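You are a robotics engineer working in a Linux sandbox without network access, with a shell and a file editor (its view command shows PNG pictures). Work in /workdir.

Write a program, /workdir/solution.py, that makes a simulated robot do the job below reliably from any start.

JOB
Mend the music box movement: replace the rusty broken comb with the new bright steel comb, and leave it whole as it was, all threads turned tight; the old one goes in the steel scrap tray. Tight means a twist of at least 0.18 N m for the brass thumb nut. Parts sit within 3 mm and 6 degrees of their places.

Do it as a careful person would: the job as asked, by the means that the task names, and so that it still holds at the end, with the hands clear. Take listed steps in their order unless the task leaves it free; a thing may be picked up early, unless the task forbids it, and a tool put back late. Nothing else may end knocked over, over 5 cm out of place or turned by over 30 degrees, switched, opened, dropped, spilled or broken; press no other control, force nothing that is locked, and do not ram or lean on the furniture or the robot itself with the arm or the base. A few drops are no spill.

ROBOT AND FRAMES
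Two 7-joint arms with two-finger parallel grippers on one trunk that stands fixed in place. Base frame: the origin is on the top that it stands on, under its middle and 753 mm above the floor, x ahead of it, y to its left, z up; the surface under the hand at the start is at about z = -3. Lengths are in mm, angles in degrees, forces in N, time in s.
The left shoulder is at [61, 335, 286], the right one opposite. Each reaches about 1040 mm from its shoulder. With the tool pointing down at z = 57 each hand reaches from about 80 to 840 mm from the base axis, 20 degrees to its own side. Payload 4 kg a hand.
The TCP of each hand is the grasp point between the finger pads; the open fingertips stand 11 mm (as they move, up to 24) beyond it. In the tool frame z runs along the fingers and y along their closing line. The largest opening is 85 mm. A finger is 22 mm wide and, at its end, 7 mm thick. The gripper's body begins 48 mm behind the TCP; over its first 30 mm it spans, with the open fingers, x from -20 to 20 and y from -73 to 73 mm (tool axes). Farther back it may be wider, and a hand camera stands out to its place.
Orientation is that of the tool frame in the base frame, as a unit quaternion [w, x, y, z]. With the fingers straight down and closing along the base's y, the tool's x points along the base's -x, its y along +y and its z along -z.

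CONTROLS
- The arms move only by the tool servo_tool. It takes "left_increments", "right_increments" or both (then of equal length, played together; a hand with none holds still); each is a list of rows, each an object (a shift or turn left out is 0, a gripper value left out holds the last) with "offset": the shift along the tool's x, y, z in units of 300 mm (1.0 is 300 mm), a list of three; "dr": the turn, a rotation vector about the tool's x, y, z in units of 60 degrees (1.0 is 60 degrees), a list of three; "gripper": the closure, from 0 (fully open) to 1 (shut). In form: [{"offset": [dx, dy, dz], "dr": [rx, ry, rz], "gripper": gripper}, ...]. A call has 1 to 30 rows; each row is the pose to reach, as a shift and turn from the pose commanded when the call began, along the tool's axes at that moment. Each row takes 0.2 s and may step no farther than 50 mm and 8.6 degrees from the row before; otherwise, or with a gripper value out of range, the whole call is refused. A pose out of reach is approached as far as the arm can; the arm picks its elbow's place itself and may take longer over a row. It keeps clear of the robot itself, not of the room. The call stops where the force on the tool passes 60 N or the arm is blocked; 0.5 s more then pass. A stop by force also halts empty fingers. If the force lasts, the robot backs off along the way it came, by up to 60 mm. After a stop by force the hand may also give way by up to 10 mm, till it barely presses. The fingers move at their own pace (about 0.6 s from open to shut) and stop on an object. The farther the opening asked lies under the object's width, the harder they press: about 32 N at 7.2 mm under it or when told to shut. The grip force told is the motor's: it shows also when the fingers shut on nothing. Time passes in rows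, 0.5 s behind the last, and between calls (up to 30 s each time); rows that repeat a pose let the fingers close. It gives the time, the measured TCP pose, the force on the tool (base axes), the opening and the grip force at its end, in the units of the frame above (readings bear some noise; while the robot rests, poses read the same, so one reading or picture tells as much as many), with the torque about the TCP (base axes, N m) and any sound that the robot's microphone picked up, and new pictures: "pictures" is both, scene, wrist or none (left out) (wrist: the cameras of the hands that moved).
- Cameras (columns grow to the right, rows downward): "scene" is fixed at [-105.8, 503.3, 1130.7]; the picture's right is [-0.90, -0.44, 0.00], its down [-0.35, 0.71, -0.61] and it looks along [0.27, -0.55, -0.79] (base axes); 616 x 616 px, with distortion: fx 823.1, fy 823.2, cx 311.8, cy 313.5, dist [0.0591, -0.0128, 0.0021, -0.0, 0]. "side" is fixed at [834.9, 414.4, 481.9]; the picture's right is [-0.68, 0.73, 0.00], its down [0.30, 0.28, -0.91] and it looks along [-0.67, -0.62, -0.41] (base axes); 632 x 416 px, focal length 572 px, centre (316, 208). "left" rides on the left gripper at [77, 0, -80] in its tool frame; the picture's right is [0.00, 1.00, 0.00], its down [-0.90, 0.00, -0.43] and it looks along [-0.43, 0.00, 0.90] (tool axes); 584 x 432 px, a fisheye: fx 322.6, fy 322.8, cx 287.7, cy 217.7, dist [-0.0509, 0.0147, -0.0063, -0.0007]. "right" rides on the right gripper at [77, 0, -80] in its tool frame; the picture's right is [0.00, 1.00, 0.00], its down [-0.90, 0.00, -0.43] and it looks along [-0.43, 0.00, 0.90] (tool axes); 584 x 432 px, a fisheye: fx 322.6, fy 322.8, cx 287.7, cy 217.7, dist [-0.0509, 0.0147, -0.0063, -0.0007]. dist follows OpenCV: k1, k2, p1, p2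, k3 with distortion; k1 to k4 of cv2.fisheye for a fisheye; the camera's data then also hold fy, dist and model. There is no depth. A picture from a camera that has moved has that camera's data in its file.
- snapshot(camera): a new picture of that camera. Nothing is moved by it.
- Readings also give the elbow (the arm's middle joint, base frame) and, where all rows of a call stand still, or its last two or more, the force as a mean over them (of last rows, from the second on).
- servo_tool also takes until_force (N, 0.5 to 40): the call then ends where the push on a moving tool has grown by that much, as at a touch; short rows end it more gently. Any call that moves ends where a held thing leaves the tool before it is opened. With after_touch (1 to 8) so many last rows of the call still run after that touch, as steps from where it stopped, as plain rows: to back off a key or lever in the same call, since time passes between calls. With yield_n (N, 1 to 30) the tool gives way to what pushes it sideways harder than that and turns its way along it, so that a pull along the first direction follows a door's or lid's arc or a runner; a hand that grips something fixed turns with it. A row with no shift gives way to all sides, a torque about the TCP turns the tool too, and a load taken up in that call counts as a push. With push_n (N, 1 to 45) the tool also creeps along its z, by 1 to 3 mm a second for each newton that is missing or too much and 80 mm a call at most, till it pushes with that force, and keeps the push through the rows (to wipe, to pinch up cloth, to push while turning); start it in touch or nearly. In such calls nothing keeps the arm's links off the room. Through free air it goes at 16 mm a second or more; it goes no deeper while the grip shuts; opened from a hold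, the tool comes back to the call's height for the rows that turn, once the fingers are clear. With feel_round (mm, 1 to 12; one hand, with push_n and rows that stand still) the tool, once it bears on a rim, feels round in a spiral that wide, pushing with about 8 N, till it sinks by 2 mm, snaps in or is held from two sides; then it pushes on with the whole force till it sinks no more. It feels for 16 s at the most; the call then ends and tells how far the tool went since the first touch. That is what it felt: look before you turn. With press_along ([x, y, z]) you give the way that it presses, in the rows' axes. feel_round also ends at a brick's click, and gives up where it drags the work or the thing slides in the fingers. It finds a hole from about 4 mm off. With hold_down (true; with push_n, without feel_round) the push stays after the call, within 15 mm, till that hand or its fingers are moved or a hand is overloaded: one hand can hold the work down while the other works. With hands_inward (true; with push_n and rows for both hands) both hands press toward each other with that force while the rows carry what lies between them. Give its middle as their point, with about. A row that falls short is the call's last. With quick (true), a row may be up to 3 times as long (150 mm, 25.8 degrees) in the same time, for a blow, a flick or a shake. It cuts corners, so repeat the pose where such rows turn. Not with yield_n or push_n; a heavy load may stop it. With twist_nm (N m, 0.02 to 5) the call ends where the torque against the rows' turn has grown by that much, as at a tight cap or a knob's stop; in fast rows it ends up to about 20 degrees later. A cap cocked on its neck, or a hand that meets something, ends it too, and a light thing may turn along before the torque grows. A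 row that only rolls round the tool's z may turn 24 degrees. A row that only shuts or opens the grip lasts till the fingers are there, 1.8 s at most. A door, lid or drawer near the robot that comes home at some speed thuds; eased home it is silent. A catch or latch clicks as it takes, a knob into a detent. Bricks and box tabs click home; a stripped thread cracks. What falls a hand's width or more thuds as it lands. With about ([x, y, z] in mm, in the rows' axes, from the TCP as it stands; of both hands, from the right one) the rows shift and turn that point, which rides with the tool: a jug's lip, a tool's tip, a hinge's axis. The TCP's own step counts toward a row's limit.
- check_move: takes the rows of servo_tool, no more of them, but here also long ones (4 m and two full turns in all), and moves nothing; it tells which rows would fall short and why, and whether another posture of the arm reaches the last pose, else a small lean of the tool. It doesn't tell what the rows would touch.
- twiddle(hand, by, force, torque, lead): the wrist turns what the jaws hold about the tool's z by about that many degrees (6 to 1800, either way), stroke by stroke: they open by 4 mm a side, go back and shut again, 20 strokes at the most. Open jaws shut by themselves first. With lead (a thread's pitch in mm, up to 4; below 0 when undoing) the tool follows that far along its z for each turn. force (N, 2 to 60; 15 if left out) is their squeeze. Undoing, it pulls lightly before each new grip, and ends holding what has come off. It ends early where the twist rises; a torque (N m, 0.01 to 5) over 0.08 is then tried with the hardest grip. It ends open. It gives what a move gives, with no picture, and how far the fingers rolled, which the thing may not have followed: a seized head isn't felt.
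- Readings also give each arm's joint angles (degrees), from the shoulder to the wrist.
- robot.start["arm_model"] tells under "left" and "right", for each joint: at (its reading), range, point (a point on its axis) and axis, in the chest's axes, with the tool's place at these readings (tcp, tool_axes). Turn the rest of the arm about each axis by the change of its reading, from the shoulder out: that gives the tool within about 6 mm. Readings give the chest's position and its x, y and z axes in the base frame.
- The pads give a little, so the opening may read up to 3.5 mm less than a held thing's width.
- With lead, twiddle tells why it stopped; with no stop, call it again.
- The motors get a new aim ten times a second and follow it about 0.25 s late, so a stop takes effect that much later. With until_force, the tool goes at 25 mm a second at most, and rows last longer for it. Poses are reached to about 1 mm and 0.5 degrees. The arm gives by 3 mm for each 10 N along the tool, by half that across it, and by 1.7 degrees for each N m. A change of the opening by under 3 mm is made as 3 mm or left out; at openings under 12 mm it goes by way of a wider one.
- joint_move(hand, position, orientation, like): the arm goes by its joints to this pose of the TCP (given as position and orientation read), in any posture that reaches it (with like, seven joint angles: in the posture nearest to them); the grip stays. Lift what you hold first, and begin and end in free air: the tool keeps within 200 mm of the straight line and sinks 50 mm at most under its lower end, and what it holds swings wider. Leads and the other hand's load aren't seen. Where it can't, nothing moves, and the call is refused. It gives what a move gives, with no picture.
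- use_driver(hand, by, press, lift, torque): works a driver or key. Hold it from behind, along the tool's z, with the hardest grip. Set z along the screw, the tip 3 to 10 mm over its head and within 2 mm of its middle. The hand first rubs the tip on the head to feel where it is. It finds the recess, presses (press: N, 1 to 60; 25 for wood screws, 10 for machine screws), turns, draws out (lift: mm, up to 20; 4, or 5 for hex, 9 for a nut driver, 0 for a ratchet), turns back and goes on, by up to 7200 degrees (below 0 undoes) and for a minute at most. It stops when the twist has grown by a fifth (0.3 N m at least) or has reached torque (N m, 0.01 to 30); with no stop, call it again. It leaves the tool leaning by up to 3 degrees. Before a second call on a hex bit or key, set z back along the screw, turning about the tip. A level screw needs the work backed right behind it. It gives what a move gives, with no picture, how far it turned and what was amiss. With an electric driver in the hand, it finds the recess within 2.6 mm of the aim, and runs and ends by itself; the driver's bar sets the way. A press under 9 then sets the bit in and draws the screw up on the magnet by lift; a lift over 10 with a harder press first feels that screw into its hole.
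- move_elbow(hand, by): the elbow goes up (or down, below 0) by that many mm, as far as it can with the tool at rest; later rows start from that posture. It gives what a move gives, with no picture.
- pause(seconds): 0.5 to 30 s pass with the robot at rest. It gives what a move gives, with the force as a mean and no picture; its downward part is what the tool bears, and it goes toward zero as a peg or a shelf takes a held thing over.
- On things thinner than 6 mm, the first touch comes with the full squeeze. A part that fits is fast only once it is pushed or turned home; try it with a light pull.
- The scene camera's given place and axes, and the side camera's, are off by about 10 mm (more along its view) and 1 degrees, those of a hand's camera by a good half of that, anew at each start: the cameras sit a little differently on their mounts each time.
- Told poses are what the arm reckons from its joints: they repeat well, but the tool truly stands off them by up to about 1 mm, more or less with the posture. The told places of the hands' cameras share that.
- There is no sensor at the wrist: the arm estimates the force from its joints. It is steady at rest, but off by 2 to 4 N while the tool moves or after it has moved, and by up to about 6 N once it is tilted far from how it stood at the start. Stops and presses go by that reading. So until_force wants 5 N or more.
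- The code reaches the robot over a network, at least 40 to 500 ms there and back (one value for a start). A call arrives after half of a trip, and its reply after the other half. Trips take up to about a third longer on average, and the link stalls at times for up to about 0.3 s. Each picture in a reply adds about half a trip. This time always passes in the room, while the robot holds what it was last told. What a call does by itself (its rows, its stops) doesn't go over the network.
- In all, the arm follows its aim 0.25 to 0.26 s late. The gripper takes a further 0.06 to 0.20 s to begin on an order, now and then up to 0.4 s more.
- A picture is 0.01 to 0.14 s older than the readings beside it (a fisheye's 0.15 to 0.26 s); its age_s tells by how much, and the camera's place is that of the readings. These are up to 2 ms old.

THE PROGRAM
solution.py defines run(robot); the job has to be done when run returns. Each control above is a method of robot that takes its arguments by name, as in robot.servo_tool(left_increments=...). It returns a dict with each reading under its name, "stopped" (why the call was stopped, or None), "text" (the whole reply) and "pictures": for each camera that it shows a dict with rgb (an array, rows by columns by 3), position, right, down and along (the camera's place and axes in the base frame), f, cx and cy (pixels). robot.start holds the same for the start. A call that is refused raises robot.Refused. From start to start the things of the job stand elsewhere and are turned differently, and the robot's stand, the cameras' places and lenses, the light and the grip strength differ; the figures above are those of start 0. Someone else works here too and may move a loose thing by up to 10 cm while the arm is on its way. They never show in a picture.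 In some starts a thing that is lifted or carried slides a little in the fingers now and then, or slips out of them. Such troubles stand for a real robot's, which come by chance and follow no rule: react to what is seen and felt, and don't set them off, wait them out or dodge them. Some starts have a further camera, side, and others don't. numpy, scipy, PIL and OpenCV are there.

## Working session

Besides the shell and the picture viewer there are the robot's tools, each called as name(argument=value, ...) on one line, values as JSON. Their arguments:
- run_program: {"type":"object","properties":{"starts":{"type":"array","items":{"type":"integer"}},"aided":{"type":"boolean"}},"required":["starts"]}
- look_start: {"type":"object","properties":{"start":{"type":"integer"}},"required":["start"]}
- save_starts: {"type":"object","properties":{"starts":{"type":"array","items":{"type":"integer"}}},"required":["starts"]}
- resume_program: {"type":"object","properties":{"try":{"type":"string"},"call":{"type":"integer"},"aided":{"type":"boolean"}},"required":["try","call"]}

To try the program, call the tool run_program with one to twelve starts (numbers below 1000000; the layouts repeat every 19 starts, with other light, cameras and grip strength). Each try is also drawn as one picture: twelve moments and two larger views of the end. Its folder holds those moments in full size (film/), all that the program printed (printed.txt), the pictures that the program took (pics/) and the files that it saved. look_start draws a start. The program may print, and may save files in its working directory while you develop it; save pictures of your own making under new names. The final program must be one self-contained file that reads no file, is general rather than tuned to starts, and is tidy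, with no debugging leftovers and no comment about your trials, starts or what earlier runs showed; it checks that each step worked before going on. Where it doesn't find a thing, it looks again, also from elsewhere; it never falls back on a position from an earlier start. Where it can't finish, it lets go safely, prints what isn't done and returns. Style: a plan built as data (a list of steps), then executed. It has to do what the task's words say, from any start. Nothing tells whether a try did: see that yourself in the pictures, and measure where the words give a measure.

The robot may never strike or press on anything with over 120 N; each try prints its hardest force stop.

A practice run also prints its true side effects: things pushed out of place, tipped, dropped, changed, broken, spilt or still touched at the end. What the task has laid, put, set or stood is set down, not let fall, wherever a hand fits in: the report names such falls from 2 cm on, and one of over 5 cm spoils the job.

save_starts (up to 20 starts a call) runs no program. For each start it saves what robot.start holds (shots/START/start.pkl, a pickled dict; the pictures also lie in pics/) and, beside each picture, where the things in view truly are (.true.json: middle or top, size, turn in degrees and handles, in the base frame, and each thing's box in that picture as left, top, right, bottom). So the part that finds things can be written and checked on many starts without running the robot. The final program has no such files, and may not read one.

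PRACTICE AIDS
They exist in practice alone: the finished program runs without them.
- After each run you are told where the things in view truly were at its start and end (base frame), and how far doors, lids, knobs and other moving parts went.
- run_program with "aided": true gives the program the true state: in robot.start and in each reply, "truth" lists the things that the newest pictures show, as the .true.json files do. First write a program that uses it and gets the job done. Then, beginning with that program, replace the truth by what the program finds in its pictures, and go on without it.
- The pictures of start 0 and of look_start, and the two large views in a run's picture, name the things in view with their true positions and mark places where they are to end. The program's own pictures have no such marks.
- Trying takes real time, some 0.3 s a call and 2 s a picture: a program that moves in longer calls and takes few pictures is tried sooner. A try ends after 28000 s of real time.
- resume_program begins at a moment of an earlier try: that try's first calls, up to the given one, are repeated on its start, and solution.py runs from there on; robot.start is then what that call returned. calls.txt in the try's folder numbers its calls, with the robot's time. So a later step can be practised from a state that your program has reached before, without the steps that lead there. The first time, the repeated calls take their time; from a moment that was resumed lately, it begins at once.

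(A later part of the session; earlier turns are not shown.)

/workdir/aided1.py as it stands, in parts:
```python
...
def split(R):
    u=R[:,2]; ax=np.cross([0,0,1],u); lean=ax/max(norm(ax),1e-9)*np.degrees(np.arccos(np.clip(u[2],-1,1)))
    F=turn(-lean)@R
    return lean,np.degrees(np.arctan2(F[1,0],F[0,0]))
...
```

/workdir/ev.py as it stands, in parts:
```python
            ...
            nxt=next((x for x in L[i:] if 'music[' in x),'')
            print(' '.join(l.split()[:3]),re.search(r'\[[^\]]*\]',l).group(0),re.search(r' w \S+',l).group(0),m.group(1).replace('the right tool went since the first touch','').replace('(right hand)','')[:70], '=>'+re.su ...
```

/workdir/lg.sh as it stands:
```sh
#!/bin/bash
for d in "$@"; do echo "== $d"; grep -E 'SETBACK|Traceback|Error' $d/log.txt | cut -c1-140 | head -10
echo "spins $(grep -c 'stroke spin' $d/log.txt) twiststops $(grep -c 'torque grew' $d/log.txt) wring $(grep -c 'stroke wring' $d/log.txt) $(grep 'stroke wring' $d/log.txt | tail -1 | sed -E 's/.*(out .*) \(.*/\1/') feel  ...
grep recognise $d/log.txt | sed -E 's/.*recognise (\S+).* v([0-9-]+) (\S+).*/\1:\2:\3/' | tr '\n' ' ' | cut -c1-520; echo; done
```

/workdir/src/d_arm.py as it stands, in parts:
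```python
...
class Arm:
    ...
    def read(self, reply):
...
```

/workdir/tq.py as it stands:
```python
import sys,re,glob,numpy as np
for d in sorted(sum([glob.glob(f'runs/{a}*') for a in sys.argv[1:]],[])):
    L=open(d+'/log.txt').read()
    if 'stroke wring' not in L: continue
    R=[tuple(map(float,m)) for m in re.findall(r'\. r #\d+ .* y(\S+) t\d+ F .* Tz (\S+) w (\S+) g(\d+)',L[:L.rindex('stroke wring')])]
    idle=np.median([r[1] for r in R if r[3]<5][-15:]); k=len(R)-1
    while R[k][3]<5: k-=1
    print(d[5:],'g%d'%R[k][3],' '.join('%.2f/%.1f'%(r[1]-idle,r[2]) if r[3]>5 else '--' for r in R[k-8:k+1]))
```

run_program(starts=[1007,1008,1009,1010,1011,1012,1013,1014,1015,1016,1017,1018])

```text
start 1007: the program ran to its end; ended at 731 s after 408 calls; force stops 0; side effects: none; picture: runs/025_start1007/film.png
truly, at the start (base frame, mm): music box movement middle [262.0, -36.0, 39.0], turned -100.0 degrees; bright steel comb middle [273.0, 111.0, 8.0], turned 93.0 degrees; black clamp bar middle [233.0, -30.0, 58.0], turned -100.0 degrees; brass thumb nut middle [233.0, -30.0, 70.0], turned -100.0 degrees; rusty broken comb middle [246.0, -33.0, 48.0], turned -100.0 degrees; steel scrap tray top [209.0, -219.0, 6.0], turned -100.0 degrees; red model lodge middle [683.0, 54.0, 67.0], turned 80.0 degrees; green model mill middle [703.0, 165.0, 69.0], turned 80.0 degrees; music box movement leaflet middle [468.0, -122.0, 127.0], turned -100.0 degrees; black light hub middle [655.0, -106.0, 28.0], turned 80.0 degrees; steel scrap tray middle [209.0, -219.0, 11.0], turned -100.0 degrees; white plug middle [788.0, 78.0, 9.0], turned 80.0 degrees; yellow model bakery middle [626.0, -265.0, 64.0], turned 80.0 degrees; blue model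 chapel middle [607.0, -377.0, 76.0], turned 80.0 degrees; white plug middle [757.0, -94.0, 9.0], turned 80.0 degrees; brown project board middle [759.0, -124.0, 13.0], turned 80.0 degrees
truly, at the end (base frame, mm): music box movement middle [264.0, -35.0, 39.0], turned -100.0 degrees; bright steel comb middle [247.0, -31.0, 48.0], turned -100.0 degrees; black clamp bar middle [234.0, -29.0, 58.0], turned -100.0 degrees; brass thumb nut middle [234.0, -29.0, 70.0], turned -106.0 degrees; rusty broken comb middle [210.0, -219.0, 12.0], turned 169.0 degrees; steel scrap tray top [209.0, -219.0, 6.0], turned -100.0 degrees
The comb is replaced and the nut is tight.

start 1008: the program ran to its end; ended at 774 s after 413 calls; force stops 0; side effects: none; picture: runs/025_start1008/film.png
truly, at the start (base frame, mm): music box movement middle [261.0, -45.0, 35.0], turned -97.0 degrees; bright steel comb middle [191.0, 127.0, 4.0], turned 104.0 degrees; black clamp bar middle [231.0, -42.0, 53.0], turned -97.0 degrees; brass thumb nut middle [231.0, -42.0, 65.0], turned -97.0 degrees; rusty broken comb middle [245.0, -43.0, 44.0], turned -97.0 degrees; steel scrap tray top [219.0, -232.0, 2.0], turned -97.0 degrees; music box movement leaflet middle [482.0, -87.0, 123.0], turned -97.0 degrees; yellow model bakery middle [633.0, -262.0, 60.0], turned 82.0 degrees; blue model chapel middle [618.0, -374.0, 72.0], turned 82.0 degrees; black light hub middle [655.0, -101.0, 24.0], turned 82.0 degrees; steel scrap tray middle [219.0, -232.0, 7.0], turned -97.0 degrees; red model lodge middle [677.0, 59.0, 62.0], turned 82.0 degrees; white plug middle [709.0, -432.0, 5.0], turned 82.0 degrees; green model mill middle [692.0, 171.0, 65.0], turned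 82.0 degrees; red project board middle [261.0, -45.0, -6.0], turned -97.0 degrees; brown project board middle [760.0, -116.0, 9.0], turned 82.0 degrees
truly, at the end (base frame, mm): music box movement middle [260.0, -46.0, 35.0], turned -97.0 degrees; bright steel comb middle [243.0, -44.0, 43.0], turned -97.0 degrees; black clamp bar middle [230.0, -42.0, 53.0], turned -96.0 degrees; brass thumb nut middle [230.0, -42.0, 65.0], turned -163.0 degrees; rusty broken comb middle [218.0, -232.0, 8.0], turned 173.0 degrees; steel scrap tray top [219.0, -232.0, 2.0], turned -97.0 degrees
Setback: the nut is not where it was
The comb is replaced and the nut is tight.

start 1009: the program ran to its end; ended at 710 s after 397 calls; force stops 0; side effects: none; picture: runs/025_start1009/film.png
truly, at the start (base frame, mm): music box movement middle [284.0, -36.0, 43.0], turned -93.0 degrees; bright steel comb middle [255.0, 127.0, 11.0], turned -154.0 degrees; black clamp bar middle [254.0, -34.0, 61.0], turned -93.0 degrees; brass thumb nut middle [254.0, -34.0, 73.0], turned -93.0 degrees; rusty broken comb middle [267.0, -35.0, 51.0], turned -93.0 degrees; steel scrap tray top [253.0, -224.0, 10.0], turned -93.0 degrees; music box movement leaflet middle [502.0, -32.0, 130.0], turned -92.0 degrees; yellow model bakery middle [673.0, -220.0, 67.0], turned 87.0 degrees; blue model chapel middle [667.0, -332.0, 79.0], turned 87.0 degrees; red model lodge middle [691.0, 104.0, 70.0], turned 87.0 degrees; green model mill middle [697.0, 217.0, 72.0], turned 87.0 degrees; steel scrap tray middle [253.0, -224.0, 15.0], turned -93.0 degrees; red project board middle [284.0, -36.0, 2.0], turned -93.0 degrees; black light hub middle [682.0, -58.0, 32.0],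 turned 87.0 degrees; white plug middle [769.0, -267.0, 13.0], turned 87.0 degrees; white plug middle [788.0, 82.0, 13.0], turned 87.0 degrees
truly, at the end (base frame, mm): music box movement middle [279.0, -35.0, 43.0], turned -97.0 degrees; bright steel comb middle [263.0, -34.0, 51.0], turned -98.0 degrees; black clamp bar middle [250.0, -31.0, 61.0], turned -96.0 degrees; brass thumb nut middle [249.0, -32.0, 73.0], turned -127.0 degrees; rusty broken comb middle [251.0, -224.0, 15.0], turned 176.0 degrees; steel scrap tray top [253.0, -224.0, 10.0], turned -93.0 degrees
The comb is replaced and the nut is tight.

start 1010: the program ran to its end; ended at 769 s after 420 calls; force stops 0; side effects: none; picture: runs/025_start1010/film.png
truly, at the start (base frame, mm): music box movement middle [273.0, -13.0, 37.0], turned -95.0 degrees; bright steel comb middle [194.0, 235.0, 6.0], turned -15.0 degrees; black clamp bar middle [243.0, -10.0, 56.0], turned -95.0 degrees; brass thumb nut middle [243.0, -10.0, 68.0], turned -95.0 degrees; rusty broken comb middle [256.0, -11.0, 46.0], turned -95.0 degrees; steel scrap tray top [235.0, -200.0, 4.0], turned -95.0 degrees; music box movement leaflet middle [492.0, 24.0, 125.0], turned -94.0 degrees; green model mill middle [695.0, 225.0, 67.0], turned 85.0 degrees; red model lodge middle [685.0, 113.0, 65.0], turned 85.0 degrees; yellow model bakery middle [655.0, -210.0, 62.0], turned 85.0 degrees; steel scrap tray middle [235.0, -200.0, 9.0], turned -95.0 degrees; red project board middle [273.0, -13.0, -4.0], turned -95.0 degrees; blue model chapel middle [645.0, -323.0, 74.0], turned 85.0 degrees; black light hub middle [670.0, -49.0, 26.0], turned 85.0 degrees
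truly, at the end (base frame, mm): music box movement middle [277.0, -10.0, 37.0], turned -96.0 degrees; bright steel comb middle [261.0, -9.0, 46.0], turned -96.0 degrees; black clamp bar middle [248.0, -8.0, 56.0], turned -95.0 degrees; brass thumb nut middle [247.0, -7.0, 68.0], turned -96.0 degrees; rusty broken comb middle [236.0, -201.0, 10.0], turned 175.0 degrees; steel scrap tray top [236.0, -200.0, 4.0], turned -95.0 degrees
Setback: the nut is not where it was
The comb is replaced and the nut is tight.

start 1011: the program ran to its end; ended at 744 s after 416 calls; force stops 0; side effects: none; picture: runs/025_start1011/film.png
truly, at the start (base frame, mm): music box movement middle [267.0, -51.0, 37.0], turned -100.0 degrees; bright steel comb middle [218.0, 176.0, 6.0], turned -34.0 degrees; black clamp bar middle [237.0, -46.0, 55.0], turned -100.0 degrees; brass thumb nut middle [237.0, -46.0, 67.0], turned -100.0 degrees; rusty broken comb middle [251.0, -48.0, 46.0], turned -100.0 degrees; steel scrap tray top [215.0, -235.0, 4.0], turned -100.0 degrees; red model lodge middle [687.0, 41.0, 64.0], turned 80.0 degrees; green model mill middle [707.0, 152.0, 67.0], turned 80.0 degrees; music box movement leaflet middle [464.0, -167.0, 125.0], turned -99.0 degrees; black light hub middle [660.0, -119.0, 26.0], turned 80.0 degrees; yellow model bakery middle [632.0, -279.0, 62.0], turned 80.0 degrees; steel scrap tray middle [215.0, -235.0, 9.0], turned -100.0 degrees; blue model chapel middle [613.0, -390.0, 74.0], turned 80.0 degrees; brown project board middle [764.0, -137.0, 11.0], turned 80.0 degrees; red project board middle [267.0, -51.0, -4.0], turned -100.0 degrees
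truly, at the end (base frame, mm): music box movement middle [269.0, -51.0, 37.0], turned -101.0 degrees; bright steel comb middle [253.0, -48.0, 45.0], turned -102.0 degrees; black clamp bar middle [239.0, -44.0, 55.0], turned -102.0 degrees; brass thumb nut middle [239.0, -45.0, 67.0], turned -174.0 degrees; rusty broken comb middle [215.0, -235.0, 10.0], turned 171.0 degrees; steel scrap tray top [215.0, -235.0, 4.0], turned -100.0 degrees
The comb is replaced and the nut is tight.

start 1012: the program ran to its end; ended at 710 s after 390 calls; force stops 0; side effects: none; picture: runs/025_start1012/film.png
truly, at the start (base frame, mm): music box movement middle [299.0, -1.0, 35.0], turned -91.0 degrees; bright steel comb middle [203.0, 188.0, 4.0], turned -19.0 degrees; black clamp bar middle [269.0, -1.0, 54.0], turned -91.0 degrees; brass thumb nut middle [269.0, -1.0, 66.0], turned -91.0 degrees; rusty broken comb middle [283.0, -1.0, 44.0], turned -91.0 degrees; steel scrap tray top [275.0, -191.0, 2.0], turned -91.0 degrees; music box movement leaflet middle [524.0, 13.0, 123.0], turned -91.0 degrees; blue model chapel middle [693.0, -284.0, 72.0], turned 89.0 degrees; yellow model bakery middle [695.0, -171.0, 60.0], turned 89.0 degrees; steel scrap tray middle [275.0, -191.0, 7.0], turned -91.0 degrees; red project board middle [299.0, -1.0, -6.0], turned -91.0 degrees; green model mill middle [704.0, 266.0, 65.0], turned 89.0 degrees; white plug middle [792.0, -215.0, 5.0], turned 89.0 degrees; black light hub middle [698.0, -9.0, 24.0], turned 89.0 degrees
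truly, at the end (base frame, mm): music box movement middle [300.0, -2.0, 35.0], turned -91.0 degrees; bright steel comb middle [284.0, -2.0, 44.0], turned -91.0 degrees; black clamp bar middle [271.0, -1.0, 54.0], turned -90.0 degrees; brass thumb nut middle [270.0, -2.0, 66.0], turned -83.0 degrees; rusty broken comb middle [276.0, -191.0, 8.0], turned 179.0 degrees; steel scrap tray top [276.0, -191.0, 2.0], turned -91.0 degrees
The comb is replaced and the nut is tight.

start 1013: the program ran to its end; ended at 784 s after 399 calls; force stops 0; side effects: none; picture: runs/025_start1013/film.png
truly, at the start (base frame, mm): music box movement middle [240.0, 6.0, 39.0], turned -85.0 degrees; bright steel comb middle [164.0, 227.0, 7.0], turned 146.0 degrees; black clamp bar middle [211.0, 4.0, 57.0], turned -85.0 degrees; brass thumb nut middle [210.0, 4.0, 69.0], turned -85.0 degrees; rusty broken comb middle [224.0, 5.0, 47.0], turned -85.0 degrees; steel scrap tray top [236.0, -185.0, 6.0], turned -85.0 degrees; green model mill middle [615.0, 314.0, 68.0], turned 95.0 degrees; red model lodge middle [624.0, 201.0, 66.0], turned 95.0 degrees; music box movement leaflet middle [458.0, 25.0, 126.0], turned -85.0 degrees; yellow model bakery middle [652.0, -122.0, 63.0], turned 95.0 degrees; blue model chapel middle [661.0, -234.0, 75.0], turned 95.0 degrees; white plug middle [719.0, 252.0, 9.0], turned 95.0 degrees; steel scrap tray middle [236.0, -185.0, 11.0], turned -85.0 degrees; black light hub middle [638.0, 40.0, 28.0], turned 95.0 degrees; red project board middle [240.0, 6.0, -2.0], turned -85.0 degrees
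truly, at the end (base frame, mm): music box movement middle [240.0, 6.0, 39.0], turned -85.0 degrees; bright steel comb middle [224.0, 5.0, 47.0], turned -85.0 degrees; black clamp bar middle [211.0, 3.0, 57.0], turned -85.0 degrees; brass thumb nut middle [211.0, 3.0, 69.0], turned -132.0 degrees; rusty broken comb middle [237.0, -187.0, 11.0], turned 6.0 degrees; steel scrap tray top [236.0, -185.0, 6.0], turned -85.0 degrees
Setback: the new comb has slid in the fingers
The comb is replaced and the nut is tight.

start 1014: the program ran to its end; ended at 897 s after 426 calls; force stops 0; side effects: none; picture: runs/025_start1014/film.png
truly, at the start (base frame, mm): music box movement middle [218.0, -5.0, 37.0], turned -105.0 degrees; bright steel comb middle [151.0, 171.0, 3.0], turned -170.0 degrees; black clamp bar middle [189.0, 2.0, 56.0], turned -105.0 degrees; brass thumb nut middle [189.0, 2.0, 68.0], turned -105.0 degrees; rusty broken comb middle [202.0, -1.0, 46.0], turned -105.0 degrees; steel scrap tray top [150.0, -184.0, 4.0], turned -105.0 degrees; music box movement leaflet middle [430.0, -69.0, 125.0], turned -104.0 degrees; yellow model bakery middle [563.0, -263.0, 62.0], turned 75.0 degrees; black light hub middle [604.0, -106.0, 26.0], turned 75.0 degrees; blue model chapel middle [535.0, -372.0, 74.0], turned 75.0 degrees; green model mill middle [673.0, 160.0, 67.0], turned 75.0 degrees; steel scrap tray middle [150.0, -184.0, 9.0], turned -105.0 degrees; brown project board middle [706.0, -132.0, 11.0], turned 75.0 degrees; red project board middle [218.0, -5.0, -4.0], turned -105.0 degrees; white lead middle [775.0, -241.0, 3.0]
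truly, at the end (base frame, mm): music box movement middle [218.0, -6.0, 37.0], turned -104.0 degrees; bright steel comb middle [202.0, -2.0, 46.0], turned -105.0 degrees; black clamp bar middle [189.0, 1.0, 56.0], turned -105.0 degrees; brass thumb nut middle [189.0, 1.0, 68.0], turned 154.0 degrees; rusty broken comb middle [151.0, -186.0, 10.0], turned 166.0 degrees; steel scrap tray top [151.0, -184.0, 4.0], turned -105.0 degrees
Setback: the right arm did not get through
The comb is replaced and the nut is tight.

start 1015: the program ran to its end; ended at 776 s after 394 calls; force stops 0; side effects: none; picture: runs/025_start1015/film.png
truly, at the start (base frame, mm): music box movement middle [289.0, 10.0, 44.0], turned -85.0 degrees; bright steel comb middle [156.0, 179.0, 8.0], turned 66.0 degrees; black clamp bar middle [259.0, 7.0, 63.0], turned -85.0 degrees; brass thumb nut middle [259.0, 7.0, 75.0], turned -85.0 degrees; rusty broken comb middle [272.0, 8.0, 53.0], turned -85.0 degrees; steel scrap tray top [286.0, -181.0, 11.0], turned -85.0 degrees; music box movement leaflet middle [512.0, 0.0, 132.0], turned -85.0 degrees; red project board middle [289.0, 10.0, 3.0], turned -85.0 degrees; green model mill middle [660.0, 321.0, 74.0], turned 95.0 degrees; steel scrap tray middle [286.0, -181.0, 16.0], turned -85.0 degrees; black light hub middle [686.0, 47.0, 33.0], turned 95.0 degrees; yellow model bakery middle [701.0, -114.0, 69.0], turned 95.0 degrees; blue model chapel middle [711.0, -227.0, 81.0], turned 95.0 degrees
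truly, at the end (base frame, mm): music box movement middle [289.0, 10.0, 44.0], turned -85.0 degrees; bright steel comb middle [273.0, 9.0, 53.0], turned -85.0 degrees; black clamp bar middle [260.0, 7.0, 63.0], turned -85.0 degrees; brass thumb nut middle [259.0, 7.0, 75.0], turned -120.0 degrees; rusty broken comb middle [286.0, -182.0, 17.0], turned -174.0 degrees; steel scrap tray top [287.0, -181.0, 11.0], turned -85.0 degrees
The comb is replaced and the nut is tight.

start 1016: the program ran to its end; ended at 809 s after 394 calls; force stops 0; side effects: none; picture: runs/025_start1016/film.png
truly, at the start (base frame, mm): music box movement middle [299.0, 17.0, 36.0], turned -86.0 degrees; bright steel comb middle [281.0, 180.0, 5.0], turned 165.0 degrees; black clamp bar middle [269.0, 15.0, 55.0], turned -86.0 degrees; brass thumb nut middle [269.0, 15.0, 67.0], turned -86.0 degrees; rusty broken comb middle [283.0, 16.0, 45.0], turned -86.0 degrees; steel scrap tray top [292.0, -174.0, 3.0], turned -86.0 degrees; green model mill middle [678.0, 319.0, 66.0], turned 94.0 degrees; music box movement leaflet middle [520.0, -3.0, 124.0], turned -88.0 degrees; red model lodge middle [686.0, 206.0, 64.0], turned 94.0 degrees; steel scrap tray middle [292.0, -174.0, 8.0], turned -86.0 degrees; white plug middle [773.0, 371.0, 6.0], turned 94.0 degrees; white plug middle [781.0, 255.0, 6.0], turned 94.0 degrees; yellow model bakery middle [708.0, -117.0, 61.0], turned 94.0 degrees; red project board middle [299.0, 17.0, -5.0], turned -86.0 degrees; blue model chapel middle [715.0, -230.0, 73.0], turned 94.0 degrees; black light hub middle [697.0, 44.0, 25.0], turned 94.0 degrees
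truly, at the end (base frame, mm): music box movement middle [299.0, 16.0, 36.0], turned -86.0 degrees; bright steel comb middle [283.0, 15.0, 45.0], turned -86.0 degrees; black clamp bar middle [270.0, 14.0, 55.0], turned -85.0 degrees; brass thumb nut middle [270.0, 14.0, 67.0], turned -106.0 degrees; rusty broken comb middle [292.0, -175.0, 9.0], turned -176.0 degrees; steel scrap tray top [292.0, -174.0, 3.0], turned -86.0 degrees
The comb is replaced and the nut is tight.

start 1017: the program ran to its end; ended at 821 s after 401 calls; force stops 0; side effects: none; picture: runs/025_start1017/film.png
truly, at the start (base frame, mm): music box movement middle [293.0, 25.0, 39.0], turned -87.0 degrees; bright steel comb middle [192.0, 244.0, 8.0], turned 106.0 degrees; black clamp bar middle [263.0, 24.0, 58.0], turned -87.0 degrees; brass thumb nut middle [263.0, 24.0, 70.0], turned -87.0 degrees; rusty broken comb middle [276.0, 24.0, 48.0], turned -87.0 degrees; steel scrap tray top [283.0, -166.0, 6.0], turned -87.0 degrees; music box movement leaflet middle [509.0, 36.0, 127.0], turned -87.0 degrees; steel scrap tray middle [283.0, -166.0, 11.0], turned -87.0 degrees; red project board middle [293.0, 25.0, -2.0], turned -87.0 degrees; blue model chapel middle [703.0, -248.0, 76.0], turned 92.0 degrees; black light hub middle [692.0, 27.0, 28.0], turned 92.0 degrees; red model lodge middle [686.0, 189.0, 67.0], turned 92.0 degrees; green model mill middle [681.0, 302.0, 69.0], turned 92.0 degrees
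truly, at the end (base frame, mm): music box movement middle [292.0, 25.0, 39.0], turned -87.0 degrees; bright steel comb middle [276.0, 24.0, 48.0], turned -87.0 degrees; black clamp bar middle [263.0, 23.0, 58.0], turned -87.0 degrees; brass thumb nut middle [262.0, 23.0, 70.0], turned -155.0 degrees; rusty broken comb middle [283.0, -166.0, 12.0], turned -177.0 degrees; steel scrap tray top [283.0, -165.0, 6.0], turned -87.0 degrees
The comb is replaced and the nut is tight.

start 1018: the program ran to its end; ended at 753 s after 395 calls; force stops 0; side effects: none; picture: runs/025_start1018/film.png
truly, at the start (base frame, mm): music box movement middle [232.0, -17.0, 38.0], turned -103.0 degrees; bright steel comb middle [271.0, 154.0, 6.0], turned -121.0 degrees; black clamp bar middle [203.0, -11.0, 56.0], turned -103.0 degrees; brass thumb nut middle [203.0, -11.0, 68.0], turned -103.0 degrees; rusty broken comb middle [216.0, -14.0, 46.0], turned -103.0 degrees; steel scrap tray top [170.0, -198.0, 5.0], turned -103.0 degrees; music box movement leaflet middle [453.0, -57.0, 126.0], turned -103.0 degrees; red model lodge middle [657.0, 52.0, 65.0], turned 77.0 degrees; yellow model bakery middle [585.0, -264.0, 63.0], turned 77.0 degrees; green model mill middle [682.0, 162.0, 68.0], turned 77.0 degrees; blue model chapel middle [560.0, -374.0, 75.0], turned 77.0 degrees; red project board middle [232.0, -17.0, -3.0], turned -103.0 degrees; steel scrap tray middle [170.0, -198.0, 10.0], turned -103.0 degrees
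truly, at the end (base frame, mm): music box movement middle [234.0, -16.0, 38.0], turned -103.0 degrees; bright steel comb middle [218.0, -12.0, 46.0], turned -104.0 degrees; black clamp bar middle [206.0, -9.0, 56.0], turned -103.0 degrees; brass thumb nut middle [205.0, -9.0, 68.0], turned -89.0 degrees; rusty broken comb middle [171.0, -199.0, 10.0], turned 167.0 degrees; steel scrap tray top [171.0, -198.0, 5.0], turned -103.0 degrees
The comb is replaced and the nut is tight.
```

```bash
cd /workdir; ./lg.sh runs/025_* | grep -vE '^(new|$)' | cut -c1-130; python tq.py 025_; grep -B6 -A8 SETBACK runs/025_start1014/log.txt | cut -c1-260; grep -E 'stroke (ease|wring)' runs/025_start1009/log.txt runs/025_start1010/log.txt | cut -c1-120
```

```text
== runs/025_start1007
spins 26 twiststops 0 wring 3 out 1 drag 0.0 up -115 nut None mv None feel 2 reach 0 end  731.2 
== runs/025_start1008
 489.6 SETBACK in keep_in_sight the nut is not where it was
spins 26 twiststops 0 wring 3 out 1 drag 0.1 up -122 nut None mv None feel 0 reach 0 end  773.6 
== runs/025_start1009
spins 26 twiststops 0 wring 2 out 1 drag 3.2 up -78 nut None mv None feel 1 reach 0 end  710.3 
== runs/025_start1010
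 492.1 SETBACK in keep_in_sight the nut is not where it was
spins 26 twiststops 0 wring 3 out 1 drag 0.1 up -108 nut None mv None feel 0 reach 0 end  769.4 
== runs/025_start1011
spins 26 twiststops 0 wring 3 out 1 drag 0.2 up -130 nut None mv None feel 3 reach 0 end  743.9 
== runs/025_start1012
spins 26 twiststops 0 wring 2 out 1 drag -0.0 up -81 nut None mv None feel 0 reach 0 end  709.8 
== runs/025_start1013
 427.5 SETBACK in check_hold the new comb has slid in the fingers
spins 26 twiststops 0 wring 1 out 1 drag 0.0 up -32 nut None mv None feel 0 reach 0 end  783.9 
== runs/025_start1014
spins 27 twiststops 0 wring 2 out 1 drag -0.2 up -81 nut None mv None feel 0 reach 10 end  896.3 
== runs/025_start1015
spins 26 twiststops 0 wring 3 out 1 drag 0.3 up -122 nut None mv None feel 0 reach 0 end  775.4 
== runs/025_start1016
spins 26 twiststops 0 wring 2 out 1 drag -0.1 up -60 nut None mv None feel 0 reach 0 end  808.8 
== runs/025_start1017
spins 26 twiststops 0 wring 3 out 1 drag 0.2 up -116 nut None mv None feel 0 reach 0 end  820.4 
== runs/025_start1018
spins 26 twiststops 0 wring 2 out 1 drag -0.1 up -95 nut None mv None feel 3 reach 0 end  753.4 
025_start1007 g32 -0.01/25.3 0.43/25.3 -- -- -0.07/25.3 -0.02/25.3 0.50/25.3 0.53/25.5 0.36/26.4
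025_start1008 g38 0.28/24.9 -- -- -0.05/24.9 -0.04/24.9 0.15/25.2 0.42/25.2 0.43/25.2 0.47/26.1
025_start1009 g41 -0.18/26.6 -0.11/26.6 0.33/26.6 -0.03/26.6 0.09/26.3 -0.13/25.2 0.40/25.2 0.47/25.2 0.35/25.2
025_start1010 g33 0.17/24.8 0.41/25.1 0.45/25.1 -- -- -0.08/25.7 -0.06/25.1 0.43/25.9 0.32/26.7
025_start1011 g37 -- -- 0.09/26.7 0.08/26.7 0.11/26.1 0.06/25.2 0.38/25.2 0.31/25.2 0.69/25.5
025_start1012 g42 -0.09/25.2 -0.07/25.2 -0.04/25.2 0.09/25.2 0.14/25.2 0.25/24.8 0.23/24.8 0.51/25.2 0.46/25.2
025_start1013 g39 0.05/25.2 0.05/25.2 0.11/25.2 0.09/25.2 0.13/25.2 0.10/25.2 0.33/25.2 0.38/25.2 0.50/25.2
025_start1014 g35 0.01/26.9 0.00/26.9 0.07/25.9 0.13/25.3 0.16/25.3 0.22/25.0 0.40/25.0 0.31/25.3 0.69/25.3
025_start1015 g38 0.28/24.8 -- -- -0.12/24.8 -0.08/24.8 0.27/24.8 0.21/25.2 0.56/25.2 0.45/25.6
025_start1016 g30 -- -- -- -0.04/26.8 -0.07/26.8 0.05/25.9 0.15/25.2 0.42/25.2 0.61/25.2
025_start1017 g37 0.21/24.9 0.27/24.9 -- -- 0.13/25.2 0.20/25.2 0.39/25.2 0.33/25.2 0.49/26.0
025_start1018 g40 0.06/25.2 0.09/25.2 0.03/25.2 0.02/25.2 0.10/24.8 0.14/24.8 0.27/24.8 0.28/25.2 0.66/25.2
runs/025_start1009/log.txt:  88.7 stroke ease [-25.    1.5] out -25 drag 0.1 up 25 nut None mv None (0s)
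runs/025_start1009/log.txt:  95.6 stroke ease [-35.    1.5] out -35 drag -0.1 up 60 nut None mv None (0s)
runs/025_start1009/log.txt: 633.3 stroke wring [63.   1.5] out 0 drag 0.1 up -33 nut None mv None (0s)
runs/025_start1009/log.txt: 648.2 stroke wring [63.   1.5] out 1 drag 3.2 up -78 nut None mv None (0s)
runs/025_start1010/log.txt:  96.4 stroke ease [-25.    1.5] out -25 drag 0.2 up 25 nut None mv None (0s)
runs/025_start1010/log.txt: 104.1 stroke ease [-35.    1.5] out -35 drag -0.1 up 60 nut None mv None (0s)
runs/025_start1010/log.txt: 692.6 stroke wring [63.   1.5] out 0 drag 0.1 up -33 nut None mv None (0s)
runs/025_start1010/log.txt: 711.8 stroke wring [63.   1.5] out 0 drag 0.0 up -95 nut None mv None (0s)
runs/025_start1010/log.txt: 718.4 stroke wring [63.   1.5] out 1 drag 0.1 up -108 nut None mv None (0s)
```

```bash
cd /workdir && for s in 1007 1009 1011 1018; do echo == $s; grep calibrate runs/025_start$s/log.txt | cut -c1-130; grep -B9 -A3 feel_round runs/025_start$s/log.txt | grep -v 'settle miss' | sed -E 's/Tz.*J \[[^]]*\]//; s/right tool went since the first touch//; s/stopped in row [0-9]+ .right hand.//' | cut -c1-170; done
```

```text
== 1007
  57.5 calibrate movement at[262.  -36.2  37.6] y-11 t0 L0.87 mount [ 3.8 -3.5  6.7] [ 0.7 -0.7  1.3] (3s)
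 316.9 calibrate movement at[262.7 -35.5  39.7] y-11 t0 L0.82 mount [ -0.1   2.5 -10.2] [0.4 0.6 0.4] (3s)
 422.2    . l #225 [233.5 -30.8 108.9] y169 t0 F [-0.1  1.2 -0.7]  
 422.2    . look 58
 422.2 check_hold [-0.1  0.  22.8] p0.0 bar at[233.4 -30.7  90.6] y-11 t0
 422.2 check_hold v58 [-0.6  0.  23.4] p0.0 bar at[232.9 -30.6  90. ] y-11 t0 L0.76 (0s)
 422.2 track movement at[261.7 -36.2  39.7] y-11 t0 L0.88 (0s)
 423.3    . l #227 [233.1 -30.4 104.3] y170 t0 F [ 0.1  1.1 -0.9]  
 425.0    . l #228 [233.7 -31.6  99.4] y170 t0 F [ 0.6  1.  -0.2]  until_force 
 426.2    . l #229 [233.7 -31.3  99.2] y170 t0 F [ 0.7  1.6 -0.6]  until_force 
 430.8    . l #230 [233.  -30.4  76.6] y170 t0 F [0.4 1.7 0.1]  feel_round the left tool went since the first touch: [-1.0, 0.8, -22.7] | stopped in row 3 (left hand): it
 431.9    . l #231 [233.  -30.4  76.6] y170 t0 F [ 0.   1.6 -0.5]  until_force 
 431.9 release bar at[232.4 -30.3  57.7] y-10 t0 h50.5
 432.9    . l #232 [232.9 -30.4  76.6] y170 t0 F [ 0.1  1.4 -0.8]  
--
 480.6    . r #259 [234.  -29.9 103.3] y-102 t0 F [-0.3  0.7 -0.3]  
 481.4    . r #260 [234.  -30.  103.2] y-102 t0 F [-0.3  0.8 -0.3]  
 482.1    . r #261 [234.  -29.9 103.2] y-102 t0 F [-0.3  0.8 -0.3]  
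 483.6    . r #262 [234.6 -30.6 100.2] y-102 t0 F [-0.1  0.4  1.5]  until_force 
 484.8    . r #263 [234.6 -30.5 100.2] y-102 t0 F [0.2 0.7 1.4]  until_force 
 488.8    . r #264 [233.9 -29.9  92.1] y-102 t1 F [-0.5  0.7  1.2]  feel_round the : [-0.8, 0.7, -8.0] | : it sank and bears again, or is held from two sides; the command
 489.9    . r #265 [233.9 -29.9  92.1] y-102 t1 F [-0.2  0.7  1.1]  until_force 
 489.9 release nut at[234.  -29.4  76.7] y-102 t1 h66.5
 490.9    . r #266 [233.9 -29.9  92.1] y-102 t1 F [-0.1  0.6  0.9]  
== 1009
  52.2 calibrate movement at[283.7 -35.7  43.5] y-4 t0 L0.87 mount [ 1.3 -8.  15.2] [-0.2  0.2  1.4] (3s)
 305.9 calibrate movement at[284.3 -36.5  42.6] y-5 t0 L0.88 mount [-0.2 -1.4 -0.7] [ 0.2 -0.1  0.8] (2s)
 421.8    . r #227 [254.7 -34.9 114.7] y176 t0 F [ 1.9 -0.6 -0.8]  
 421.8    . look 56
 421.8 check_hold [-0.2  0.  24. ] p0.0 bar at[254.6 -34.9  95.2] y-4 t0
 421.8 check_hold v56 [-1.3  0.  24.7] p0.0 bar at[253.5 -34.8  94.5] y-4 t0 L0.79 (0s)
 421.8 track movement at[283.2 -37.7  42.6] y-5 t0 L0.88 (0s)
 422.8    . r #229 [254.8 -35.6 109.1] y176 t0 F [ 0.8  0.4 -1.6]  
 426.1    . r #230 [254.4 -35.5  86.2] y175 t0 F [ 0.4  0.8 -0.7]  until_force 
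 427.3    . r #231 [254.3 -35.3  85.9] y175 t0 F [ 0.7  0.6 -2.2]  until_force 
 445.0    . r #232 [249.6 -31.7  79.9] y176 t0 F [-4.5 -0.3  2. ]  feel_round the : [-4.7, 3.5, -0.2]
 446.1    . r #233 [249.6 -31.7  79.9] y176 t0 F [-1.8 -0.9  0.1]  until_force 
 446.1 release bar at[248.3 -31.7  59.7] y-4 t0 h49.6
 447.1    . r #234 [252.  -31.9  79.7] y176 t0 F [ 0.9 -0.1 -0.9]  
== 1011
  52.7 calibrate movement at[267.  -52.   36.8] y-10 t0 L0.83 mount [-0.  -0.6 10.1] [-0.6 -0.4  0. ] (3s)
 336.2 calibrate movement at[266.8 -51.2  37.2] y-10 t0 L0.86 mount [ 0.6  3.1 10.5] [ 0.4  0.7 -0. ] (3s)
 417.7    . r #216 [236.6 -46.5  99.7] y168 t1 F [ 0.5 -1.2 -1.2]  
 418.5    . r #217 [236.6 -46.6  99.6] y168 t0 F [ 0.6 -1.3 -1.2]  
 419.2    . r #218 [236.6 -46.6  99.7] y168 t0 F [ 0.5 -1.2 -1.2]  
 422.5    . r #219 [237.5 -46.7  79. ] y168 t0 F [-0.8 -0.1  1.3]  until_force 
 423.6    . r #220 [237.5 -46.7  79. ] y168 t0 F [-0.5  0.2  0.6]  until_force 
 432.6    . r #221 [239.2 -45.6  79.4] y168 t0 F [ 2.8 -2.   1. ]  feel_round the : [1.7, 1.0, 0.2] | : it sank and bears again, or is held from two sides; the commanded 
 433.9    . r #222 [239.4 -45.6  79.1] y168 t0 F [ 2.3 -1.5  1.7]  until_force 
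 439.8    . r #223 [237.2 -45.5  61.9] y168 t1 F [-0.4  0.4 -0.6]  feel_round the : [-2.3, 0.1, -17.2] | : it sank and bears again, or is held from two sides; the command
 441.0    . r #224 [237.2 -45.6  61.9] y168 t1 F [-1.   0.5  1. ]  until_force 
 441.0 release new comb at[250.8 -48.3  46.2] y-12 t1 h40.5
 442.0    . r #225 [237.1 -45.7  61.8] y168 t1 F [-1.2  0.7  0.3]  
--
 471.5    . look 61
 471.5 check_hold [-0.   0.  22.8] p0.0 bar at[237.2 -46.1  88.3] y-14 t0
 471.5 check_hold v61 [-0.7  0.  22.5] p0.0 bar at[237.8 -46.2  88.6] y-14 t0 L0.69 (0s)
 471.5 track movement at[266.8 -51.7  37.2] y-14 t0 L0.91 (0s)
 472.6    . r #247 [236.9 -44.8 100.2] y-14 t0 F [ 0.4 -1.4 -0.6]  
 474.2    . r #248 [236.9 -45.2  95.8] y-14 t0 F [ 0.5 -1.3 -0.3]  until_force 
 476.9    . r #249 [236.5 -45.3  80.2] y-14 t0 F [ 0.3 -1.1 -1.1]  until_force 
 477.9    . r #250 [236.5 -45.2  80.1] y-14 t0 F [ 0.3 -0.6  0.5]  until_force 
 480.4    . r #251 [236.5 -44.8  73.9] y-14 t0 F [-0.5 -0.2 -0.2]  feel_round the : [0.1, 0.2, -6.0] | : it sank and bears again, or is held from two sides; the commanded
 481.6    . r #252 [236.5 -44.8  73.9] y-14 t0 F [-0.5 -0.3  1.2]  until_force 
 481.6 release bar at[237.  -45.   55.9] y-14 t0 h51.2
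 482.8    . r #253 [236.5 -44.8  73.9] y-14 t0 F [-0.3 -0.1  0.9]  
== 1018
  53.3 calibrate movement at[232.1 -17.4  34.2] y-13 t0 L0.85 mount [-3.4 -7.1 -7.7] [0.5 0.4 0.2] (3s)
 332.4 calibrate movement at[234.3 -17.2  38.6] y-13 t0 L0.87 mount [-2.2  1.3  6.5] [ 0.2  0.3 -0.5] (3s)
 424.1    . r #207 [204.9  -9.3 101.2] y-14 t0 F [ 1.8 -2.8 -0.1]  
 424.9    . r #208 [204.6  -9.3 101.7] y-14 t0 F [ 1.8 -2.7  0.2]  
 425.9    . r #209 [204.6  -9.3 101.7] y-14 t0 F [ 1.8 -2.7  0.2]  
 427.6    . r #210 [204.7  -8.   97. ] y-14 t0 F [ 0.3 -1.1  2.5]  until_force 
 428.9    . r #211 [204.7  -8.1  97. ] y-14 t0 F [ 0.3 -1.9  2.3]  until_force 
 435.7    . r #212 [205.   -9.6  63. ] y-14 t0 F [ 2.4 -1.1  1.2]  feel_round the : [0.2, -1.5, -34.0] | : it sank and bears again, or is held from two sides; the command
 437.0    . r #213 [205.   -9.7  63. ] y-14 t0 F [ 1.5 -2.6  1. ]  until_force 
 437.0 release new comb at[218.4 -13.1  46.2] y-14 t0 h39.1
 438.1    . r #214 [204.9  -9.7  63. ] y-14 t0 F [ 1.5 -2.1  0.9]  
--
 467.8    . r #234 [205.6  -9.4 107.4] y-14 t0 F [-0.2 -2.4  1. ]  
 467.8    . look 59
 467.8 check_hold [ 0.1  0.  21.7] p0.0 bar at[205.5  -9.3  90.2] y-14 t0
 467.8 check_hold v59 [-1.7  0.  24.4] p0.0 bar at[207.2  -9.8  87.5] y-14 t0 L0.84 (0s)
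 467.8 track movement at[234.3 -16.5  38.6] y-14 t0 L0.92 (0s)
 469.1    . r #236 [203.5  -8.7 103.4] y-14 t0 F [ 1.2 -1.8  1. ]  
 471.0    . r #237 [204.2  -9.   97.2] y-14 t0 F [ 4.5 -3.1  0. ]  until_force 
 472.2    . r #238 [204.1  -9.   97. ] y-14 t0 F [ 2.8 -1.3  0.1]  until_force 
 479.5    . r #239 [205.   -9.3  75. ] y-14 t0 F [ 2.  -3.4  0.1]  feel_round the : [0.9, -0.6, -6.3] | : it sank and bears again, or is held from two sides; the commande
 480.8    . r #240 [205.   -9.1  75. ] y-14 t0 F [ 1.7 -3.7  1. ]  until_force 
 480.8 release bar at[206.6  -9.5  55.1] y-14 t0 h49.0
 481.9    . r #241 [205.  -9.  75.] y-14 t0 F [ 1.8 -3.4  0.8]  
--
 509.5 check_hold [ 0.4  0.  24.5] p0.0 nut at[205.5  -9.7  93. ] y76 t0
 509.5 check_hold v66 [-0.1  0.  25.2] p0.0 nut at[205.4 -10.1  92.3] y76 t0 L0.74 (0s)
 509.5 track movement at[235.  -16.2  38.6] y-14 t0 L0.86 (0s)
 510.8    . r #262 [205.7  -9.4 104.5] y-104 t0 F [ 1.4 -3.1  2.2]  
 511.6    . r #263 [205.8  -8.7 104.4] y-104 t0 F [-0.8 -2.6  0.6]  
 513.3    . r #264 [205.9  -8.  100.4] y-104 t0 F [ 0.8 -3.2  0.8]  until_force 
 514.6    . r #265 [206.   -8.1 100.4] y-104 t0 F [ 0.3 -2.6  0.2]  until_force 
 519.7    . r #266 [204.3 -10.2  92.2] y-104 t0 F [ 1.3 -3.9  1. ]  feel_round the : [-1.6, -2.1, -8.2] | : it sank and bears again, or is held from two sides; the comman
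 521.0    . r #267 [204.3 -10.2  92.2] y-103 t0 F [ 1.2 -4.2  0.7]  until_force 
 521.0 release nut at[204.3 -10.2  74.5] y77 t0 h65.4
 522.1    . r #268 [204.2 -10.3  92.1] y-103 t0 F [ 0.9 -4.5  0.3]  
```

```bash
cd /workdir && grep -nE 'out of reach|====' runs/025_start1014/log.txt | sed -E 's/F \[[^]]*\]//' | cut -c1-250
```

```text
1:   0.0 carry_out ==== clear_the_view () #0
7:  13.2 carry_out ==== survey () #5
26:  67.0 carry_out ==== find ('new comb',) #17
32:  80.2 carry_out ==== loosen_nut () #21
54: 106.0 carry_out ==== unscrew_nut () #37
156: 262.3 carry_out ==== lay_aside ('nut',) #111
169: 279.9 carry_out ==== lay_aside ('bar',) #120
203: 321.7 carry_out ==== scrap ('old comb',) #144
255: 415.9 carry_out ==== put_on ('new comb',) #183
336: 538.8 carry_out ==== put_on ('bar',) #242
377: 583.6 carry_out ==== put_on ('nut',) #269
415: 623.1 carry_out ==== run_nut_down () #294
423: 638.3    . r #301 [187.9   1.2  95.2] y-161 t0  Tz -0.15 w 26.9 g20 J [ 116   43   71  122  128  -55 -175] right hand out of reach, approached as far as the arm can: row 14 (row 14: the arm would meet the robot's body; short by 0.0 mm and 6.0 de
430: 648.5    . r #306 [188.1   1.1  95.2] y-161 t0  Tz -0.09 w 25.0 g18 J [ 116   43   71  122  128  -55 -175] right hand out of reach, approached as far as the arm can: row 14 (row 14: the arm would meet the robot's body; short by 0.0 mm and 7.0 de
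437: 658.5    . r #311 [187.7   1.3  94.2] y-161 t0  Tz -0.04 w 26.9 g21 J [ 116   43   71  122  128  -55 -176] right hand out of reach, approached as far as the arm can: row 14 (row 14: the arm would meet the robot's body; short by 0.0 mm and 7.0 de
444: 668.9    . r #316 [188.    1.1  93.7] y-161 t0  Tz 0.05 w 25.0 g20 J [ 116   43   71  122  128  -55 -174] right hand out of reach, approached as far as the arm can: row 14 (row 14: the arm would meet the robot's body; short by 0.0 mm and 8.0 deg
451: 680.3    . r #321 [187.8   1.2  94.2] y-160 t0  Tz -0.17 w 26.9 g20 J [ 116   43   71  122  128  -55 -174] right hand out of reach, approached as far as the arm can: row 14 (row 14: the arm would meet the robot's body; short by 0.0 mm and 10.0 d
458: 690.2    . r #326 [187.8   1.2  93. ] y-159 t0  Tz -0.01 w 25.0 g21 J [ 116   43   71  122  128  -54 -174] right hand out of reach, approached as far as the arm can: row 14 (row 14: the arm would meet the robot's body; short by 0.0 mm and 11.0 d
465: 700.5    . r #331 [188.3   1.3  93.2] y-161 t0  Tz -0.1 w 26.9 g20 J [ 116   43   71  122  128  -55 -175] right hand out of reach, approached as far as the arm can: row 15 (row 15: the arm would meet the robot's body; short by 0.0 mm and 11.0 de
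472: 710.9    . r #336 [188.3   1.3  93. ] y-159 t0  Tz -0.12 w 25.0 g20 J [ 115   43   71  122  128  -55 -173] right hand out of reach, approached as far as the arm can: row 14 (row 14: the arm would meet the robot's body; short by 0.0 mm and 4.0 de
479: 721.6    . r #341 [188.1   1.3  92.6] y-159 t0  Tz -0.04 w 26.9 g20 J [ 115   43   71  122  128  -54 -174] right hand out of reach, approached as far as the arm can: row 14 (row 14: the arm would meet the robot's body; short by 0.0 mm and 7.0 de
519: 771.2 carry_out ==== tighten_nut () #368
556: 817.2 carry_out ==== straighten () #399
558: 823.1    . r #401 [189.8   1.1 125.7] y-161 t0  Tz -0.14 w 62.4 g0 J [ 120   43   79  120  130  -61 -175] right hand out of reach, approached as far as the arm can: row 15 (row 15: the arm would meet the robot's body; short by 0.0 mm and 10.0 de
565: 839.6 carry_out ==== see_seated ('nut',) #406
577: 852.2 carry_out ==== scrap ('old comb',) #413
588: 882.9 carry_out ==== withdraw () #422
```

```bash
cd /workdir && cat > t26.py <<'EOF'
import glob,re,numpy as np,sys
rows=[]
for d in sorted(glob.glob('runs/'+sys.argv[1])):
    L=open(d+'/log.txt').read().split('\n'); cur=None
    for l in L:
        m=re.search(r'check_hold (v\d+ )?\[(.*?)\] p(\S+) (new comb|bar|nut)',l)
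        if m:
            h=np.array(m.group(2).split(),float)
            if cur is None: cur=dict(h0=h,name=m.group(4),feel=0)
            cur['h']=h; cur['p']=float(m.group(3))
        elif cur and 'feel_round' in l: cur['feel']+=1
        elif cur and ('release' in l or 'slipped' in l):
            m=re.search(r' h(\S+)$',l)
            if m and float(m.group(1))>30:
                x,_,z=cur['h']-cur['h0']; e=float(m.group(1))-{'nut':66,'bar':51,'new comb':40}[cur['name']]
                rows.append((cur['name'],-0.6*x+0.8*z,0.8*x+0.6*z,z,e,cur['feel'],d[14:]))
            cur=None
for n in ('new comb','bar','nut'):
    R=sorted(r[1:] for r in rows if r[0]==n); print(n,len(R),'feel',sum(r[4]>0 for r in R))
    print(' '.join('%.1f/%.1f>%.1f%s'%(r[0],r[1],r[3],'*'*r[4]) for r in R))
    A=np.array([r[:4] for r in R]); k=abs(A[:,1])<1; print(' slope',np.polyfit(A[k,0],A[k,3],1).round(2),'sd',A[k,3].std().round(2),(A[k,3]+0.8*A[k,0]).std().round(2))
EOF
python t26.py '02[2345]_*'
```

```text
new comb 40 feel 6
-1.2/-0.4>-0.1 -1.1/0.3>-0.1 -0.9/-0.2>0.5** -0.8/0.6>-1.1 -0.8/-0.3>-0.3 -0.6/1.0>47.4**** -0.4/0.2>-0.7 -0.1/-0.3>-0.2 -0.1/0.8>-0.3 0.1/-0.1>0.2 0.1/-0.2>-0.9* 0.1/-0.0>0.0 0.4/-0.3>-0.4 0.4/-0.3>0.3 0.5/0.4>-1.0 0.5/0.1>-0.6 0.6/0.7>-0.3 0.7/-0.2>-0.1 0.7/0.2>-0.7 0.8/-0.2>0.8 0.8/1.1>-0.4 0.8/0.4>-0.5 0.9/1.0>-0.4 0.9/0.4>-0.3 0.9/0.6>0.3 1.0/0.4>-0.4 1.1/-0.0>-0.2 1.2/0.5>-0.6 1.3/-0.4>-0.4 1.3/0.7>-0.6 1.4/-0.2>-0.3 1.8/0.5>0.2 1.8/-0.3>-0.1 1.9/0.3>-1.6* 2.1/0.7>-1.5 2.5/-0.1>-0.2 2.6/0.9>-0.6 2.6/-0.1>-1.0* 3.3/-0.9>-0.4 5.1/1.2>-0.3*
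 slope [-0.12 -0.27] sd 0.5 0.88
bar 39 feel 4
-1.3/0.1>-1.4 -0.6/-0.5>-0.2 -0.2/-0.0>0.5 0.1/0.7>0.1 0.2/-0.7>0.2* 0.2/0.0>-0.3 0.2/0.2>-0.3 0.3/0.3>-1.0 0.3/0.2>-0.9 0.6/-0.1>0.8 0.6/0.1>0.2 0.6/-0.3>-0.9 0.6/0.3>-0.7 0.7/-0.3>-0.3 0.8/-0.0>-0.5* 0.8/-0.0>-0.7 0.8/0.2>-0.6 0.9/-0.5>-0.6 1.1/0.1>-0.7 1.1/-0.4>0.0 1.1/0.5>-0.7 1.2/-0.5>-1.0 1.2/-0.5>-1.4* 1.2/0.0>-0.7 1.3/-0.1>-0.8 1.4/0.5>-1.0 1.5/0.2>0.6 1.5/0.3>-1.0 1.7/-0.1>-0.6 1.8/2.7>-0.9 1.9/0.2>-1.1 1.9/-0.2>-0.7 2.1/-0.7>-0.1 2.2/0.1>-1.1 2.3/2.9>-0.7 2.6/0.3>1.2 2.8/0.3>-0.4 3.2/1.1>-1.4 3.2/0.2>-2.0*
 slope [-0.09 -0.41] sd 0.65 0.91
nut 39 feel 2
-1.9/-0.6>-0.8 -1.0/0.2>0.4 -0.8/-0.1>0.8 -0.7/-1.0>-0.6 -0.5/-0.6>-0.8 -0.5/-0.2>0.5* -0.4/-0.2>0.2 -0.4/0.3>2.0 -0.3/-0.4>0.4 -0.2/-0.3>0.2 0.0/0.1>0.1 0.0/0.1>-0.4 0.0/0.8>-0.3 0.2/-0.8>0.2 0.3/0.9>-0.8 0.6/0.1>-0.4 0.6/-0.0>0.1 0.8/-0.2>0.2 0.8/0.3>0.4 0.9/0.0>-0.6* 1.0/-0.4>0.3 1.0/-1.2>-0.2 1.1/-0.7>1.2 1.1/-0.0>-0.4 1.2/0.1>-0.3 1.3/0.1>-0.2 1.3/0.4>-0.1 1.4/-0.2>-0.7 1.4/-0.1>-0.1 1.5/-0.5>-0.3 1.5/-0.4>-0.4 1.7/0.1>-1.0 1.7/0.4>-0.1 1.7/0.0>-0.3 1.8/0.5>0.0 1.8/-0.5>0.0 1.9/0.3>-0.8 3.2/0.9>-0.5 3.4/-1.1>0.1
 slope [-0.17  0.05] sd 0.59 0.86
```

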